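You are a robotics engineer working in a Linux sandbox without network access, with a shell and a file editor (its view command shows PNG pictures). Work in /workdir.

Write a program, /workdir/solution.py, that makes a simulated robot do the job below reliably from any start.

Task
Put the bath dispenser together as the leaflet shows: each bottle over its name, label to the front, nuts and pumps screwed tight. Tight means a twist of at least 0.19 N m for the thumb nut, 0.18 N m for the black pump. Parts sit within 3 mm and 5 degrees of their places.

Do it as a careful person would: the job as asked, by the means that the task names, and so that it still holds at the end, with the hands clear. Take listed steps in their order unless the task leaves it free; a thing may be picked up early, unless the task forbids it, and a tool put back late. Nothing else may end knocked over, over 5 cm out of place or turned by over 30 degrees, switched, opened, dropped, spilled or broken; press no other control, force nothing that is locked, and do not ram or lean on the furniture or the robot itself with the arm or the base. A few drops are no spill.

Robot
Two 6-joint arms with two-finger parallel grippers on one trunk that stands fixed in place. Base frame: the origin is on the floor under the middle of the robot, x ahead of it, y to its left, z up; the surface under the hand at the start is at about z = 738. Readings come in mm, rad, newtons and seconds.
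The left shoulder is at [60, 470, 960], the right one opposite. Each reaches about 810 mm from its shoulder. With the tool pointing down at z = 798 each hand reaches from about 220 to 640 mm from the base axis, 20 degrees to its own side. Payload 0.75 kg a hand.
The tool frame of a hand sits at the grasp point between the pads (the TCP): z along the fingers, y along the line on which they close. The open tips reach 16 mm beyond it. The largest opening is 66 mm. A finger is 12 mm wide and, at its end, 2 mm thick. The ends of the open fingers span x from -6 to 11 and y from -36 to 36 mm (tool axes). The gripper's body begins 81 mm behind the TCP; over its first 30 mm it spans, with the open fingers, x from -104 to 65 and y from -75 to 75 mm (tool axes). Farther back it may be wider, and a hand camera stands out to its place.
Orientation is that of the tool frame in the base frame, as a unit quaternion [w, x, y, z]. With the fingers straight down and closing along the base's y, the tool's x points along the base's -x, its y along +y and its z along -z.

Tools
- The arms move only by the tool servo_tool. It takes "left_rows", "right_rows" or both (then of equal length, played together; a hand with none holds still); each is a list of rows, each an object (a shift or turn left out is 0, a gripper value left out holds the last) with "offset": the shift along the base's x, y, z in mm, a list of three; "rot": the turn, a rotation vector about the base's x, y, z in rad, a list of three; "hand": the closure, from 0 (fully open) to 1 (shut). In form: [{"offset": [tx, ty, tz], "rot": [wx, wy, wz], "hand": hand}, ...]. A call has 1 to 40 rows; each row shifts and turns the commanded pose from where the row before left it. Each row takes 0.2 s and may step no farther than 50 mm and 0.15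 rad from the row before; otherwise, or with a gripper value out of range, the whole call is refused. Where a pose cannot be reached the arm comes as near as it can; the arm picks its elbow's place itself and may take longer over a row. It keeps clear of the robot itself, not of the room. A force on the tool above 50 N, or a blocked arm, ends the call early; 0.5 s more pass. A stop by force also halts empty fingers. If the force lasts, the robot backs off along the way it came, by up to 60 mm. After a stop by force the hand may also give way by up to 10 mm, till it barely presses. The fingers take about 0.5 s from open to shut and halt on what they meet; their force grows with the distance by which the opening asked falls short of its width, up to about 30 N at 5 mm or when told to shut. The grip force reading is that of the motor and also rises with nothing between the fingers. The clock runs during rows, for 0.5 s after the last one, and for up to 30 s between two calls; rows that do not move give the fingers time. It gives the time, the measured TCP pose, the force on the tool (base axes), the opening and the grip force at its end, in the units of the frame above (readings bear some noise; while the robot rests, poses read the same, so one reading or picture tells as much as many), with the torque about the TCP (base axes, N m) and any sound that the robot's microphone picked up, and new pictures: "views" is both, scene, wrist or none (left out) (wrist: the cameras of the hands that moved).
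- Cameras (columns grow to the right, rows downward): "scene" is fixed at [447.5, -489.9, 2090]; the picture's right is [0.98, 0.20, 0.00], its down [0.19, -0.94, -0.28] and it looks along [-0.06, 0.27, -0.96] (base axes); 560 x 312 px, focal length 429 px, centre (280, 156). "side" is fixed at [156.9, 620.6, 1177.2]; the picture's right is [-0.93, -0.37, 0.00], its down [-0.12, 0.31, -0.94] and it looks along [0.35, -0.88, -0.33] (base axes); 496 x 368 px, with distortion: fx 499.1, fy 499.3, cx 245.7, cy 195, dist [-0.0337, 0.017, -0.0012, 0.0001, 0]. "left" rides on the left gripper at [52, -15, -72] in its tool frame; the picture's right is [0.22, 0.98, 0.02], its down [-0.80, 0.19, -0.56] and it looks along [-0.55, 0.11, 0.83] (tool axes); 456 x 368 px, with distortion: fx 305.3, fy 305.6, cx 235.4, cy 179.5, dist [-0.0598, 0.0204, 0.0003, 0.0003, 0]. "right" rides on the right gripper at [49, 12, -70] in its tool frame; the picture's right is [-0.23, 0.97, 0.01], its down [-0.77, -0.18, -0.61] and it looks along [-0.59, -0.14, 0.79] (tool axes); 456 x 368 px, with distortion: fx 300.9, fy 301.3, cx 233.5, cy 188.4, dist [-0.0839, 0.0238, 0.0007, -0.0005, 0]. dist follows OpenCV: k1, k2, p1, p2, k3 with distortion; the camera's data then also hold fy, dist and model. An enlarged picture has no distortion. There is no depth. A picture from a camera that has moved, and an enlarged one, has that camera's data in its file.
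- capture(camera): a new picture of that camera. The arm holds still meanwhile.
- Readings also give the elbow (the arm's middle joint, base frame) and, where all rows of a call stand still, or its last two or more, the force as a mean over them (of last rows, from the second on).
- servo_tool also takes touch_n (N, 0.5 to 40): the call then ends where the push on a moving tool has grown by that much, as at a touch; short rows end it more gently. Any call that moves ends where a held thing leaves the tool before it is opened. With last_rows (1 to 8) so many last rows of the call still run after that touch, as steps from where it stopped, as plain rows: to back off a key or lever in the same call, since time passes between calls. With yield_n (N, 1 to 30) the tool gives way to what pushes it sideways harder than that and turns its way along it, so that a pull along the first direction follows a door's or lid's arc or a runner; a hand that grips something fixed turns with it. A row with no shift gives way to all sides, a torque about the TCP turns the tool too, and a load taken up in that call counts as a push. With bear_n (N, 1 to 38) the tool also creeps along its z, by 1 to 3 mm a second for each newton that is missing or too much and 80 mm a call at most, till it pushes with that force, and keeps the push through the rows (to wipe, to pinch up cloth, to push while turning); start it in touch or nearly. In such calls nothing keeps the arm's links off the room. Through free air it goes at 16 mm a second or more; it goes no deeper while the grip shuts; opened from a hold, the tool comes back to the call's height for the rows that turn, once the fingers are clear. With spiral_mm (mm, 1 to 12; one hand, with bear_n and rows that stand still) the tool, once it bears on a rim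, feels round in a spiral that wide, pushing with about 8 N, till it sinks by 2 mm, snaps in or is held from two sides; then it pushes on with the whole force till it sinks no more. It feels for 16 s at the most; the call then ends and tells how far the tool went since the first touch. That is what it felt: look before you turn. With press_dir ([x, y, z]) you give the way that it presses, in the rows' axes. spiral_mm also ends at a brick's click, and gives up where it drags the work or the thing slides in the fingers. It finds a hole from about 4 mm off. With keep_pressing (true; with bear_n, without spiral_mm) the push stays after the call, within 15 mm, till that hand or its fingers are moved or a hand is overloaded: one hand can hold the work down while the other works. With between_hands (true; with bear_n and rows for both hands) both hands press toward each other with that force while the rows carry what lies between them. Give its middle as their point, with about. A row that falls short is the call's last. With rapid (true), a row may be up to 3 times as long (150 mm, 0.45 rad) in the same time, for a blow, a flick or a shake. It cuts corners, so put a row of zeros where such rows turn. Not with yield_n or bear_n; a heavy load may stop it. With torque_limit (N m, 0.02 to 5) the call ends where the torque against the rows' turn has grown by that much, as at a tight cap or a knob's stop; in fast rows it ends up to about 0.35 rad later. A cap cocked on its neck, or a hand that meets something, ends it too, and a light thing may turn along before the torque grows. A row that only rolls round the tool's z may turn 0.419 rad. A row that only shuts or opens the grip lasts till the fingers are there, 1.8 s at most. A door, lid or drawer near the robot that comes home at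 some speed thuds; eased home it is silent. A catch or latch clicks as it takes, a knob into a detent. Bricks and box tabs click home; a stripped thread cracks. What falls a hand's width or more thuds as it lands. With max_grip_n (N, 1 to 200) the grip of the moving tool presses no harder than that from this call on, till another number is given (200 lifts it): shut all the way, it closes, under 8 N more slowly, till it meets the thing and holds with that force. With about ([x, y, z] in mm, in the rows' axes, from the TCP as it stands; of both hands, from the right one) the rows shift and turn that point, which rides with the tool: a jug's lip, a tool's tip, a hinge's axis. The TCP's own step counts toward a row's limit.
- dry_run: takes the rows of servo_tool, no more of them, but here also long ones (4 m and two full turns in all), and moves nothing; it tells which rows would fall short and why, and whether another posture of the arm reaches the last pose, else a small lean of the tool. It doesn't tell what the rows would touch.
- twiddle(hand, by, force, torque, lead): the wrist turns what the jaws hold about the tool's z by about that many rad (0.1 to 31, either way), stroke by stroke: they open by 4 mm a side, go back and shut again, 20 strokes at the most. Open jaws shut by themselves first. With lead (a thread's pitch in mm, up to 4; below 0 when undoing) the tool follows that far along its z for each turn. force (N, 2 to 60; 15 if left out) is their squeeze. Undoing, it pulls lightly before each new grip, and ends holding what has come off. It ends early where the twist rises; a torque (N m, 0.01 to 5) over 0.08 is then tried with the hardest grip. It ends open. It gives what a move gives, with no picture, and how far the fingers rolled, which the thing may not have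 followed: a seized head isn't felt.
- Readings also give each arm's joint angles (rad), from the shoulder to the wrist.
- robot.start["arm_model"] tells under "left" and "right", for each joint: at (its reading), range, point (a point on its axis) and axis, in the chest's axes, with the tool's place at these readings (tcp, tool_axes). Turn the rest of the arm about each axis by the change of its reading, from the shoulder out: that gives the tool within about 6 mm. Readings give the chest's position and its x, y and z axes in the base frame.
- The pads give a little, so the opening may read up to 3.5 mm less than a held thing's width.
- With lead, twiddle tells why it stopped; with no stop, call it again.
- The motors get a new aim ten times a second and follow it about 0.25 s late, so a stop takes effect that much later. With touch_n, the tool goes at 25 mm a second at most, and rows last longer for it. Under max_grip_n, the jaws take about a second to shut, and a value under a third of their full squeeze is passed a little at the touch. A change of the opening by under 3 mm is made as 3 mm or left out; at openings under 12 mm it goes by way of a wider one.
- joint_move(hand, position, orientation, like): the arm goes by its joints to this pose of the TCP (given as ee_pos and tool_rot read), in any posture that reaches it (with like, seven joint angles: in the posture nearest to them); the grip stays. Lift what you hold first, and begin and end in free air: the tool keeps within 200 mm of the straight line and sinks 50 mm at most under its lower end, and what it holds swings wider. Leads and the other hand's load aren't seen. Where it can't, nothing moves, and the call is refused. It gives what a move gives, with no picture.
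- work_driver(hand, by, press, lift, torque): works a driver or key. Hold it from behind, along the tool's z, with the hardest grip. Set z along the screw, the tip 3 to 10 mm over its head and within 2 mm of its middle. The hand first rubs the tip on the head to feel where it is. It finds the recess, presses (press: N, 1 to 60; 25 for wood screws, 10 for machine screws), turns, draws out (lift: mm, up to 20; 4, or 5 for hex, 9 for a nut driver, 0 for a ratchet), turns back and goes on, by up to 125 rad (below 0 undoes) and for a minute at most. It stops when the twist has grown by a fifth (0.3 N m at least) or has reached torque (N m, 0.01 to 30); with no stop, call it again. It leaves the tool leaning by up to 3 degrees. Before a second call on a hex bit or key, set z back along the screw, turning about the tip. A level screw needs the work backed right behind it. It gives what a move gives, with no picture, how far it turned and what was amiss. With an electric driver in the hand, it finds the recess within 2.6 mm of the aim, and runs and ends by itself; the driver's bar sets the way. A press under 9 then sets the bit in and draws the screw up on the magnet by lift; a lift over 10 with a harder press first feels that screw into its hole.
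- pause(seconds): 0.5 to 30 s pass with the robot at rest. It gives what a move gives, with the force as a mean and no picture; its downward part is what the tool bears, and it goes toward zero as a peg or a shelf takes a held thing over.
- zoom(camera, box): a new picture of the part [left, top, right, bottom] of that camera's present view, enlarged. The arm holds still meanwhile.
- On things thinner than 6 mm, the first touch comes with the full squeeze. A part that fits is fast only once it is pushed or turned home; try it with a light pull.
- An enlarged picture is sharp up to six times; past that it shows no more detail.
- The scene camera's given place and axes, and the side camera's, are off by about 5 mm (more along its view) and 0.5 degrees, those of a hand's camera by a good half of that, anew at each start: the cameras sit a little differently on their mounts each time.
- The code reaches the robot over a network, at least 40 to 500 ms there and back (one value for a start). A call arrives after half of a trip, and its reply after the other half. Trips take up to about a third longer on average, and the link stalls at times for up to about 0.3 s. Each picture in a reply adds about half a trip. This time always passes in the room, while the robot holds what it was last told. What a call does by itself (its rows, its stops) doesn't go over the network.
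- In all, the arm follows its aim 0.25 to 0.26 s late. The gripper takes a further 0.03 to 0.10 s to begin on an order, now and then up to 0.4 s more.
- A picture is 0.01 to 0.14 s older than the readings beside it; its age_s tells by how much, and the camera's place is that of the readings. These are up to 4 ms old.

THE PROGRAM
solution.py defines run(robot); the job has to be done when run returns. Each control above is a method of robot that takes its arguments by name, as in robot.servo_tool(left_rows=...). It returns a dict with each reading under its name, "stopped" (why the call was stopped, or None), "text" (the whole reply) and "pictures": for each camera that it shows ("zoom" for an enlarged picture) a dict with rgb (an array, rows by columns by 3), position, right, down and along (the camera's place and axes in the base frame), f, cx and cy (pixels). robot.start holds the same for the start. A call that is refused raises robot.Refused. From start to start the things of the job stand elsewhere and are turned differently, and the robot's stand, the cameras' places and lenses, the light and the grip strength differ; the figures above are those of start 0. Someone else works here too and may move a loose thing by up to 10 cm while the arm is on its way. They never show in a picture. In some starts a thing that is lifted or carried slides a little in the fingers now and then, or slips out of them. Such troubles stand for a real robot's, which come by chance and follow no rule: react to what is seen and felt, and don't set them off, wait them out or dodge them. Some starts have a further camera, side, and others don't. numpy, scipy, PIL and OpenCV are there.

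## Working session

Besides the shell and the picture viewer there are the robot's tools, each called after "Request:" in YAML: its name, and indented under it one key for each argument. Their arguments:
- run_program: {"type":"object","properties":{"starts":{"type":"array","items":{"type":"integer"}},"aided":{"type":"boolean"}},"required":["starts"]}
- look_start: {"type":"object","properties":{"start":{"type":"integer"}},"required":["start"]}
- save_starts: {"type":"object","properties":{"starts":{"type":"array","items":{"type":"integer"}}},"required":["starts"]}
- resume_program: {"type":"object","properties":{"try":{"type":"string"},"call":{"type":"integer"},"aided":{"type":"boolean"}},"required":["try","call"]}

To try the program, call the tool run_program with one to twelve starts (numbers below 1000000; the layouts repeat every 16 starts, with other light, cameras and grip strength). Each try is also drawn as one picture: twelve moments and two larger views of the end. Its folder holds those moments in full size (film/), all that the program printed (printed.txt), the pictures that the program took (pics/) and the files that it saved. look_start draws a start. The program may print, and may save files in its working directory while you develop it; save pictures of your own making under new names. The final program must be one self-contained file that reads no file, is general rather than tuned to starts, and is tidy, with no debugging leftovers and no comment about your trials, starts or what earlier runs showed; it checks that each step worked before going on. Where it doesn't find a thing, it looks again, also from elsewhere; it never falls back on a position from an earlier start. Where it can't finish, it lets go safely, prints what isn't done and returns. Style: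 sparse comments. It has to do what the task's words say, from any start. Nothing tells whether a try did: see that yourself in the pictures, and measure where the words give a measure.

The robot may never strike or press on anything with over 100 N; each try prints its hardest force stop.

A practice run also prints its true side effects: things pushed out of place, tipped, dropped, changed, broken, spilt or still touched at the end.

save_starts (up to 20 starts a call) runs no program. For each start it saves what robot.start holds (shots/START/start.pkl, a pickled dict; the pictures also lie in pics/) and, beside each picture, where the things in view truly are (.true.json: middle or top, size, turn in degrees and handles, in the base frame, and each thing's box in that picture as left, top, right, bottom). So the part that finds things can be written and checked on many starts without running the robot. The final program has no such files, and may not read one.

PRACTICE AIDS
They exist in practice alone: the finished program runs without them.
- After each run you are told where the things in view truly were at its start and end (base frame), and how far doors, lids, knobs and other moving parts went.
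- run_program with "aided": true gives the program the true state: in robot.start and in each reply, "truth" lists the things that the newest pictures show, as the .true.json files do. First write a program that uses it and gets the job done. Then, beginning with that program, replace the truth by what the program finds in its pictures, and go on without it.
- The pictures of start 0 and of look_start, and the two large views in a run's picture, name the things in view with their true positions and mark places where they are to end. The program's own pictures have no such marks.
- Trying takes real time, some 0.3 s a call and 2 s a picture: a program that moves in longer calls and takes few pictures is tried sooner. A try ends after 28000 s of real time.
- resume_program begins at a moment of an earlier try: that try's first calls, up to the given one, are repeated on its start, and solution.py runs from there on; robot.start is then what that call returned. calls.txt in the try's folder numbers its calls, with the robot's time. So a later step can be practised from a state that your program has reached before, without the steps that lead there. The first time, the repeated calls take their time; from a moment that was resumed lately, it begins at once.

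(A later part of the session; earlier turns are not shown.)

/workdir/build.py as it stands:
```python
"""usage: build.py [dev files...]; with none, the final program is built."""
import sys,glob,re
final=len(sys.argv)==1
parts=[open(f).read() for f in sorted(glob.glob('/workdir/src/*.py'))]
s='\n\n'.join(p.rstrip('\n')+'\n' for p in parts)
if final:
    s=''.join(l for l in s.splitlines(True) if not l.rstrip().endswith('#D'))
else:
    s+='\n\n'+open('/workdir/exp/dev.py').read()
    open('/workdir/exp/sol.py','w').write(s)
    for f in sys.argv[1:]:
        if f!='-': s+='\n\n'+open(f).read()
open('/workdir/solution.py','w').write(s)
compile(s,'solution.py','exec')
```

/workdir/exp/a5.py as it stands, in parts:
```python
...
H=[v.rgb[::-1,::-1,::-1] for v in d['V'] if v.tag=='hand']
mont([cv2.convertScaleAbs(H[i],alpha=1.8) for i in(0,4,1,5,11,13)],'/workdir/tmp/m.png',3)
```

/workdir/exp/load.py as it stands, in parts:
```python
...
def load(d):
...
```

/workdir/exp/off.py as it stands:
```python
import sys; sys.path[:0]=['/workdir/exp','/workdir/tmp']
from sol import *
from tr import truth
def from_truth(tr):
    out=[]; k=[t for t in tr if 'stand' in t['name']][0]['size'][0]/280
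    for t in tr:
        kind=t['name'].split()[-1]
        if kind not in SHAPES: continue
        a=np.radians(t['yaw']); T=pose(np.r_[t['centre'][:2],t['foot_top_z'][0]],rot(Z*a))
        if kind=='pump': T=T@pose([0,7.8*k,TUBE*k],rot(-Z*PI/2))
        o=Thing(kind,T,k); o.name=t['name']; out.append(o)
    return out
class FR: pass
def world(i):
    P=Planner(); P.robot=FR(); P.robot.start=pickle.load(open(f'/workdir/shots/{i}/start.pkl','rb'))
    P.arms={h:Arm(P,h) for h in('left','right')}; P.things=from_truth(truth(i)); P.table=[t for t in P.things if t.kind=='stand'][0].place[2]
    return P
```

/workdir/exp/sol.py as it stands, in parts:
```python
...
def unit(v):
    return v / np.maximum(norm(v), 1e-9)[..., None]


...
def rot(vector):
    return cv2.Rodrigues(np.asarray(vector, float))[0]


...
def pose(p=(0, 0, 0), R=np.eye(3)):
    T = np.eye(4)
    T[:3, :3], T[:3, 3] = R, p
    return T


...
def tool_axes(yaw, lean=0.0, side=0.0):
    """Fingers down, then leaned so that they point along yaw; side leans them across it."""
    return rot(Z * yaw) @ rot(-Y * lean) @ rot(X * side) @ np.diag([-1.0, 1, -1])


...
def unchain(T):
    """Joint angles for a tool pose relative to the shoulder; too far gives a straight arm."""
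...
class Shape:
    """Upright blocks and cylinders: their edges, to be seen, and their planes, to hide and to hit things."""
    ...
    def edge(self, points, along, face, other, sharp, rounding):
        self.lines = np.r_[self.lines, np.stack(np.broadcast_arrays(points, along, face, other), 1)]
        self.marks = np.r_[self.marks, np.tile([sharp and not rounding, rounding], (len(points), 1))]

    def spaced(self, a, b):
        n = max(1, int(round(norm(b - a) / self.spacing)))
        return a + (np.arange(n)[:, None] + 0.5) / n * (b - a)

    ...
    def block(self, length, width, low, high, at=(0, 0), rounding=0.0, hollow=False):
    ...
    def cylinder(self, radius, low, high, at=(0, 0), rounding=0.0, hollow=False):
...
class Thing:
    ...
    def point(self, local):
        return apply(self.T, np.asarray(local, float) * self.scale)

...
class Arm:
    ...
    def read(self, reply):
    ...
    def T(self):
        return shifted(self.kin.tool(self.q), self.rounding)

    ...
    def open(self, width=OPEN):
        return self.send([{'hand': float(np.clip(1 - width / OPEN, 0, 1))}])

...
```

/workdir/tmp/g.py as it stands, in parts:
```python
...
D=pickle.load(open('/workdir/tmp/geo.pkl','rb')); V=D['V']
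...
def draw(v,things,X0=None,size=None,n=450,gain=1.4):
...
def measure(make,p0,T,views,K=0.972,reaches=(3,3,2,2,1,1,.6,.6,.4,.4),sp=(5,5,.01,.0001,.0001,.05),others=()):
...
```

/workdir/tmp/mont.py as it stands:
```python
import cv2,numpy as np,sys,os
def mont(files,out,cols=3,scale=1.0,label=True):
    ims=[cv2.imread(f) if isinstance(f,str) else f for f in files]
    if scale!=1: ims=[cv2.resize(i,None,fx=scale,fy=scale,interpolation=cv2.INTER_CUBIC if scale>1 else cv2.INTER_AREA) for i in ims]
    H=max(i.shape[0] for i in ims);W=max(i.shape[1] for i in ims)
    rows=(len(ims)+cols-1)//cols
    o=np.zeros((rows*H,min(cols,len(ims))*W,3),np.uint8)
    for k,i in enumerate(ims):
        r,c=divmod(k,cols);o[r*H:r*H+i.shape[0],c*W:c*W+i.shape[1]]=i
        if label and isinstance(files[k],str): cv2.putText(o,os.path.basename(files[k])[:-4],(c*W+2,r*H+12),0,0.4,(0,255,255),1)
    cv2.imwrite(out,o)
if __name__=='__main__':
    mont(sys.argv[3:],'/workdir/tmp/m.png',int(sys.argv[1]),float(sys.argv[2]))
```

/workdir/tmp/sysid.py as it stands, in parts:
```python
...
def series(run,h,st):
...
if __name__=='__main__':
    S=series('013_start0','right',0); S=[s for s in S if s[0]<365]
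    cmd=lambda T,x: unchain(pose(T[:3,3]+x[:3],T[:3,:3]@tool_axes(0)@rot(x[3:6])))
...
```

Request:
run_program:
  starts: [0,12,5]
  aided: true

```text
start 0: the program ran to its end; ended at 188 s after 126 calls; force stops 0; side effects: none; picture: runs/014_start0/film.png
truly, at the start (base frame, mm): shampoo bottle middle [562.0, 59.0, 803.0], turned -111.0 degrees; conditioner bottle middle [339.0, -11.0, 803.0], turned -92.0 degrees; body wash bottle middle [427.0, 109.0, 803.0], turned -106.0 degrees; locking plate middle [595.0, -132.0, 752.0], turned -105.0 degrees; thumb nut middle [319.0, -216.0, 746.0], turned -80.0 degrees; thumb nut middle [576.0, -348.0, 746.0], turned -93.0 degrees; black pump middle [368.0, -433.0, 818.0], turned 4.0 degrees; black pump middle [441.0, -428.0, 818.0], turned 4.0 degrees; black pump middle [514.0, -423.0, 818.0], turned 4.0 degrees; pump block middle [441.0, -420.0, 789.0], turned -86.0 degrees; slate dispenser stand middle [468.0, -154.0, 805.0], turned -96.0 degrees; plate rest middle [590.0, -133.0, 744.0], turned -92.0 degrees
truly, at the end (base frame, mm): shampoo bottle middle [562.0, 59.0, 803.0], turned -111.0 degrees; conditioner bottle middle [339.0, -11.0, 803.0], turned -92.0 degrees; body wash bottle middle [427.0, 109.0, 803.0], turned -106.0 degrees; locking plate middle [595.0, -132.0, 752.0], turned -105.0 degrees; thumb nut middle [319.0, -216.0, 746.0], turned -80.0 degrees; thumb nut middle [576.0, -348.0, 746.0], turned -93.0 degrees; black pump middle [368.0, -433.0, 818.0], turned 4.0 degrees; black pump middle [441.0, -428.0, 818.0], turned 4.0 degrees; black pump middle [514.0, -423.0, 818.0], turned 4.0 degrees; slate dispenser stand middle [468.0, -154.0, 805.0], turned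 -96.0 degrees; plate rest middle [590.0, -133.0, 744.0], turned -92.0 degrees; pump block middle [441.0, -420.0, 789.0], turned -86.0 degrees; leaflet middle [778.0, -132.0, 872.0], turned -92.0 degrees
450 xy [1.84 0.92 1.16 0.9  0.66] z [2.04 0.77 0.83 0.34 0.71]
550 xy [1.97 0.61 1.15 1.05 0.92] z [3.49 1.75 1.99 1.34 2.45]
0.2 575 573.0 18.0 7.0 25.0 [0, 0, 0, 0]; 0.2 583 582.0 21.0 8.0 26.0 [0, 0, 0, 0]; 0.2 590 588.0 22.0 6.0 28.0 [0, 0, 0, 0]; 0.2 595 595.0 24.0 12.0 29.0 [0, 0, 0, 0]; 0.7 575 574.0 19.0 7.0 25.0 [0, 0, 0, 0]; 0.7 583 582.0 21.0 5.0 26.0 [0, 0, 0, 0]; 0.7 590 590.0 22.0 13.0 28.0 [0, 0, 0, 0]; 0.7 595 594.0 23.0 7.0 29.0 [0, 0, 0, 0]; real 81

start 12: the program ran to its end; ended at 185 s after 126 calls; force stops 0; side effects: none; picture: runs/014_start12/film.png
truly, at the start (base frame, mm): shampoo bottle middle [476.0, 268.0, 807.0], turned -128.0 degrees; conditioner bottle middle [445.0, 23.0, 807.0], turned 33.0 degrees; body wash bottle middle [565.0, -6.0, 807.0], turned -34.0 degrees; locking plate middle [602.0, -196.0, 760.0], turned 77.0 degrees; thumb nut middle [312.0, -196.0, 753.0], turned -88.0 degrees; thumb nut middle [436.0, -380.0, 753.0], turned -99.0 degrees; black pump middle [391.0, -486.0, 822.0], turned 17.0 degrees; black pump middle [458.0, -466.0, 822.0], turned 15.0 degrees; black pump middle [525.0, -445.0, 822.0], turned 17.0 degrees; pump block middle [456.0, -459.0, 794.0], turned -73.0 degrees; slate dispenser stand middle [441.0, -167.0, 809.0], turned -91.0 degrees; plate rest middle [598.0, -195.0, 752.0], turned -100.0 degrees
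truly, at the end (base frame, mm): shampoo bottle middle [476.0, 268.0, 807.0], turned -128.0 degrees; conditioner bottle middle [445.0, 23.0, 807.0], turned 33.0 degrees; body wash bottle middle [565.0, -6.0, 807.0], turned -34.0 degrees; locking plate middle [602.0, -196.0, 760.0], turned 77.0 degrees; thumb nut middle [312.0, -196.0, 753.0], turned -88.0 degrees; thumb nut middle [436.0, -380.0, 753.0], turned -99.0 degrees; black pump middle [391.0, -486.0, 822.0], turned 17.0 degrees; black pump middle [458.0, -466.0, 822.0], turned 15.0 degrees; black pump middle [525.0, -445.0, 822.0], turned 17.0 degrees; slate dispenser stand middle [441.0, -167.0, 809.0], turned -91.0 degrees; plate rest middle [598.0, -195.0, 752.0], turned -100.0 degrees; pump block middle [456.0, -459.0, 794.0], turned -73.0 degrees; leaflet middle [800.0, -69.0, 883.0], turned -88.0 degrees
450 xy [1.31 0.76 1.18 0.88 0.86] z [1.99 0.8  1.11 1.05 0.65]
550 xy [1.55 1.09 1.52 1.1  1.35] z [4.75 2.7  2.7  2.19 2.21]
0.2 575 574.0 21.0 7.0 25.0 [0, 0, 0, 0]; 0.2 583 583.0 19.0 8.0 27.0 [0, 0, 0, 0]; 0.2 590 589.0 20.0 7.0 28.0 [0, 0, 0, 0]; 0.2 595 595.0 21.0 29.0 25.0 [0, 0, 0, 0]; 0.7 575 577.0 20.0 24.0 23.0 [0, 0, 0, 0]; 0.7 583 582.0 21.0 14.0 24.0 [0, 0, 0, 0]; 0.7 590 588.0 23.0 8.0 22.0 [0, 0, 0, 0]; 0.7 595 594.0 23.0 8.0 29.0 [0, 0, 0, 0]; real 79

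start 5: the program ran to its end; ended at 198 s after 126 calls; force stops 0; side effects: none; picture: runs/014_start5/film.png
truly, at the start (base frame, mm): shampoo bottle middle [597.0, 70.0, 809.0], turned -138.0 degrees; conditioner bottle middle [535.0, 178.0, 809.0], turned -102.0 degrees; body wash bottle middle [368.0, 116.0, 809.0], turned 87.0 degrees; locking plate middle [596.0, -119.0, 759.0], turned -88.0 degrees; thumb nut middle [370.0, -250.0, 753.0], turned -95.0 degrees; thumb nut middle [453.0, -302.0, 753.0], turned -137.0 degrees; black pump middle [338.0, -382.0, 823.0], turned -17.0 degrees; black pump middle [404.0, -407.0, 823.0], turned -21.0 degrees; black pump middle [471.0, -433.0, 823.0], turned -21.0 degrees; pump block middle [407.0, -400.0, 795.0], turned -111.0 degrees; slate dispenser stand middle [468.0, -108.0, 810.0], turned -82.0 degrees; plate rest middle [594.0, -117.0, 751.0], turned -99.0 degrees
truly, at the end (base frame, mm): shampoo bottle middle [597.0, 70.0, 809.0], turned -138.0 degrees; conditioner bottle middle [535.0, 178.0, 809.0], turned -102.0 degrees; body wash bottle middle [368.0, 116.0, 809.0], turned 87.0 degrees; locking plate middle [596.0, -119.0, 759.0], turned -88.0 degrees; thumb nut middle [370.0, -250.0, 753.0], turned -95.0 degrees; thumb nut middle [453.0, -302.0, 753.0], turned -137.0 degrees; black pump middle [338.0, -382.0, 823.0], turned -17.0 degrees; black pump middle [404.0, -407.0, 823.0], turned -21.0 degrees; black pump middle [471.0, -433.0, 823.0], turned -21.0 degrees; slate dispenser stand middle [468.0, -108.0, 810.0], turned -82.0 degrees; plate rest middle [594.0, -117.0, 751.0], turned -99.0 degrees; pump block middle [407.0, -400.0, 795.0], turned -111.0 degrees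; leaflet middle [815.0, -60.0, 877.0], turned -78.0 degrees
450 xy [1.41 0.87 0.91 0.77 0.82] z [2.08 1.2  0.75 1.07 0.6 ]
550 xy [1.38 0.91 0.67 1.28 1.22] z [3.66 2.31 2.02 1.1  2.62]
0.2 575 574.0 19.0 13.0 24.0 [0, 0, 0, 0]; 0.2 583 583.0 20.0 7.0 27.0 [0, 0, 0, 0]; 0.2 590 589.0 22.0 16.0 28.0 [0, 0, 0, 0]; 0.2 595 595.0 23.0 18.0 28.0 [0, 0, 0, 0]; 0.7 575 574.0 19.0 7.0 25.0 [0, 0, 0, 0]; 0.7 583 582.0 20.0 7.0 27.0 [0, 0, 0, 0]; 0.7 590 588.0 21.0 8.0 22.0 [0, 0, 0, 0]; 0.7 595 595.0 23.0 9.0 21.0 [0, 0, 0, 0]; real 84
```

```bash
cd /workdir && cat > /tmp/x.py <<'E'
import sys; sys.path[:0]=['/workdir/tmp']
from sysid import *
S=series('014_start0','right',0)
cmd=lambda T,x=np.array([1,-.4,7,0,0,0]): unchain(pose(T[:3,3]+x[:3],T[:3,:3]@tool_axes(0)@rot(x[3:6])))
f=lambda a:' '.join('%4d'%round(x*1000) for x in a)
for a,b in zip(S,S[1:]):
    if 9<b[0]<28 or 57<b[0]<76: print('%3d'%b[0],len(b[1])-1,'dc',f(cmd(b[1][-1])-cmd(a[1][-1])),' dq',f(b[2]-a[2]),' lag',f(cmd(b[1][-1])-b[2]))
E
python3 /tmp/x.py
```

```text
 10 4 dc    1   67   23    0  -66   -8  dq    5   42    5   -3  -54   -5  lag    1   -3  -10   -5    6    1
 11 2 dc   -5    3    5    7   -6    6  dq   -1    5    7    5   -7    4  lag   -4   -5  -12   -3    7    3
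 12 2 dc   -2  -25  -12   -6    4   -7  dq   -2    0   -5   -2    3   -2  lag   -4  -30  -18   -7    8   -1
 13 2 dc    0   -2   12    0   -4    0  dq   -2   -2    3    0   -5   -3  lag   -2  -30   -9   -7    9    1
 14 2 dc    3    1  -12    0    9    6  dq    0    0    0    0    5    0  lag    0  -29  -21   -7   14    7
 15 5 dc   14  -81   61    0   29   15  dq   11  -82   49   -2   30   20  lag    4  -28   -9   -5   12    2
 16 4 dc    3   63   25    6  -68   -8  dq    5   35   30    2  -67   -3  lag    2    0  -14   -1   12   -3
 17 2 dc   -4    4  -14    0    8   -2  dq    0    9   -7    0    7   -2  lag   -2   -5  -21   -1   12   -3
 18 2 dc   -1  -26   -1    0   -7    5  dq    0   -2   -4    3   -1   -3  lag   -3  -28  -18   -4    7    5
 19 2 dc   -2   -2   13   -7    0    3  dq    0    0    2   -1   -2    5  lag   -5  -30   -7  -10    8    3
 20 2 dc   -1   -1    2   -2    5   -5  dq   -2   -2    7   -4    0   -2  lag   -4  -29  -12   -8   13    0
 21 5 dc  -23   43 -151    6  118  -24  dq  -21   16 -136   -1  117  -21  lag   -5   -2  -27   -1   15   -2
 22 5 dc   15   14   79    3  -87   18  dq    9   16   63    1  -80   18  lag    1   -4  -12    1    8   -3
 23 2 dc    5    1    3    2   -3   -8  dq    3    0    6    2   -6   -9  lag    3   -3  -15    1   11   -2
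 24 2 dc    1    1  -12    0    6    8  dq    0    3   -8    3    9    0  lag    4   -6  -19   -2    8    6
 25 2 dc    0  -28   16   -7   -9    3  dq    2   -3    5   -1   -5    5  lag    2  -30   -9   -8    4    4
 26 2 dc    0    0   -7   -2    3    0  dq    0    0    2    0   -2    0  lag    2  -30  -18  -10    8    4
 27 4 dc   -8  -42  -21   -2   61  -11  dq   -3  -44  -12   -4   54   -3  lag   -4  -28  -27   -8   15   -4
 58 3 dc   14   -4   64   -6  -72   17  dq    9   -9   59   -4  -58   10  lag    4  -30  -12   -6    1    7
 59 2 dc    1   32    2    6   -9    2  dq    2    2   14    0  -21    3  lag    3    0  -24    0   12    5
 60 2 dc   -3    7  -27    2   19   -6  dq    0    2   -7    5    4    0  lag    0    5  -43   -3   28   -1
 61 2 dc   -1    3   -6   -7    9   -2  dq    0    8  -14   -1   17   -8  lag   -1    1  -35   -9   19    5
 62 2 dc    0  -28   18   -2  -12   11  dq    0    0    4   -4   -2   15  lag   -1  -28  -21   -7    9    1
 63 5 dc   -8  -14  -82    6   84  -21  dq   -6  -10  -70    0   75  -19  lag   -4  -32  -33   -1   18   -1
 64 4 dc   -7   -5   87    2  -77   -2  dq   -8   -9   78    4  -75   -3  lag   -3  -28  -25   -3   17    0
 65 2 dc    3   30  -17   -6    9    5  dq    0    0   -5    0    4    0  lag    0    2  -37   -9   22    4
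 66 2 dc    1    6   -1   -2    0    1  dq    0    4   -2   -7    2    0  lag    1    4  -36   -4   20    6
 67 2 dc    1    1   11    9   -5    1  dq    0    5    4    8   -6    0  lag    2    1  -29   -3   22    6
 68 2 dc    0    0  -20   -7   12    0  dq    0    4  -12   -1   11    0  lag    2   -3  -37   -9   23    6
 69 5 dc   18   25 -127   -2   98   18  dq   15   15 -117    0   94   17  lag    5    7  -47  -11   27    7
 70 5 dc  -12   47   22   -2  -60  -16  dq   -5   46   14   -5  -59   -7  lag   -2    8  -39   -8   26   -2
 71 2 dc   -4    3  -13    7    6   -4  dq   -3    5   -6    1    5   -5  lag   -3    6  -46   -2   27   -1
 72 2 dc   -2  -26   12    2   -6    0  dq   -2    0   -3    2    5   -3  lag   -4  -20  -31   -2   16    2
 73 2 dc    2   -1    5    0   -7    7  dq    0    0    5    3  -10    5  lag   -1  -21  -31   -5   20    4
 74 2 dc    0    0  -12   -7    7   -6  dq    0    0  -14   -5   10    0  lag   -1  -21  -29   -7   17   -2
 75 5 dc   -7  -79   53    6   42   -7  dq   -4  -65   40    0   44   -9  lag   -3  -35  -16   -1   15    1
```

```bash
cd /workdir
python3 build.py -; cat > /tmp/x.py <<'E'
exec(open('/workdir/tmp/g.py').read())
tb=D['C'].table
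P=lambda x,y,z,a: pose([x,y,z],rot(Z*np.radians(a)))
class Th(Thing):
    def __init__(s,k,sh,T,K): s.kind,s.shape,s.T,s.scale=k,sh,T,K
Thing=Th
def bot(w,h,ro,r,z1,r2,b0,lw,l0,l1,ly):
    s=Shape(2).block(w,w,b0,h,rounding=ro).cylinder(r,h,z1).cylinder(r2,0,z1,hollow=True)
    c=np.array([[-lw,-ly,l0],[lw,-ly,l0],[lw,-ly,l1],[-lw,-ly,l1]])
    for a,b in zip(c,np.roll(c,1,0)): s.edge(s.spaced(a,b),unit(b-a),-Y,-Y,True,0)
    return s
B=measure(bot,dict(w=49.5,h=104,ro=5,r=11.6,z1=133,r2=7.4,b0=0,lw=21,l0=28,l1=92,ly=25.2),P(353,32,tb,-114),[v for v in V if v.tag=='bottle' and v.f>400]+[V[41],V[33]],K=0.967,reaches=(2,1.5,1.5,1,1,.6,.6,.4,.4))
def floor(z,pk):
    s=Shape()
    for i in(-1,0,1): s.edge(s.spaced(np.array([i*72-15,26.2,z]),np.array([i*72+15,26.2,z])),X,Z,Z,True,0)
    return s
measure(floor,dict(z=14,pk=1),P(480.27,-66.25,tb,-107.13),[V[25],V[27],V[29]],K=0.967,sp=[1e-4]*6)
ims=[draw(V[82],[B],B.point([0,0,105]),90,440),draw(V[84],[B],B.point([0,0,25]),90,440),draw(V[87],[B],B.point([0,0,25]),90,440)]
for i in ims: m=(i==(0,0,255)).all(2); i[cv2.dilate(m.astype(np.uint8),np.ones((2,2)))>0]=(255,255,0)
L=load('013_start12'); ims+=[cv2.convertScaleAbs(L[n-1]['pics']['zoom']['rgb'][:,:440,::-1],alpha=1.2) for n in(171,173)]
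L=load('013_start0'); ims+=[L[134]['pics']['zoom']['rgb'][:,:440,::-1]]
mont(ims,'/workdir/tmp/m.png',3)
E
python3 /tmp/x.py
```

```text
{'w': 50.33, 'h': 105.92, 'ro': 6.61, 'r': 11.56, 'z1': 133.93, 'r2': 7.41, 'b0': -1.42, 'lw': 20.28, 'l0': 35.93, 'l1': 97.0, 'ly': 25.38} [352.92  32.2  750.08] -113.4 med 0.2
{'z': 14.93, 'pk': 1.0} [480.27 -66.25 750.08] -107.13 med 0.14
```

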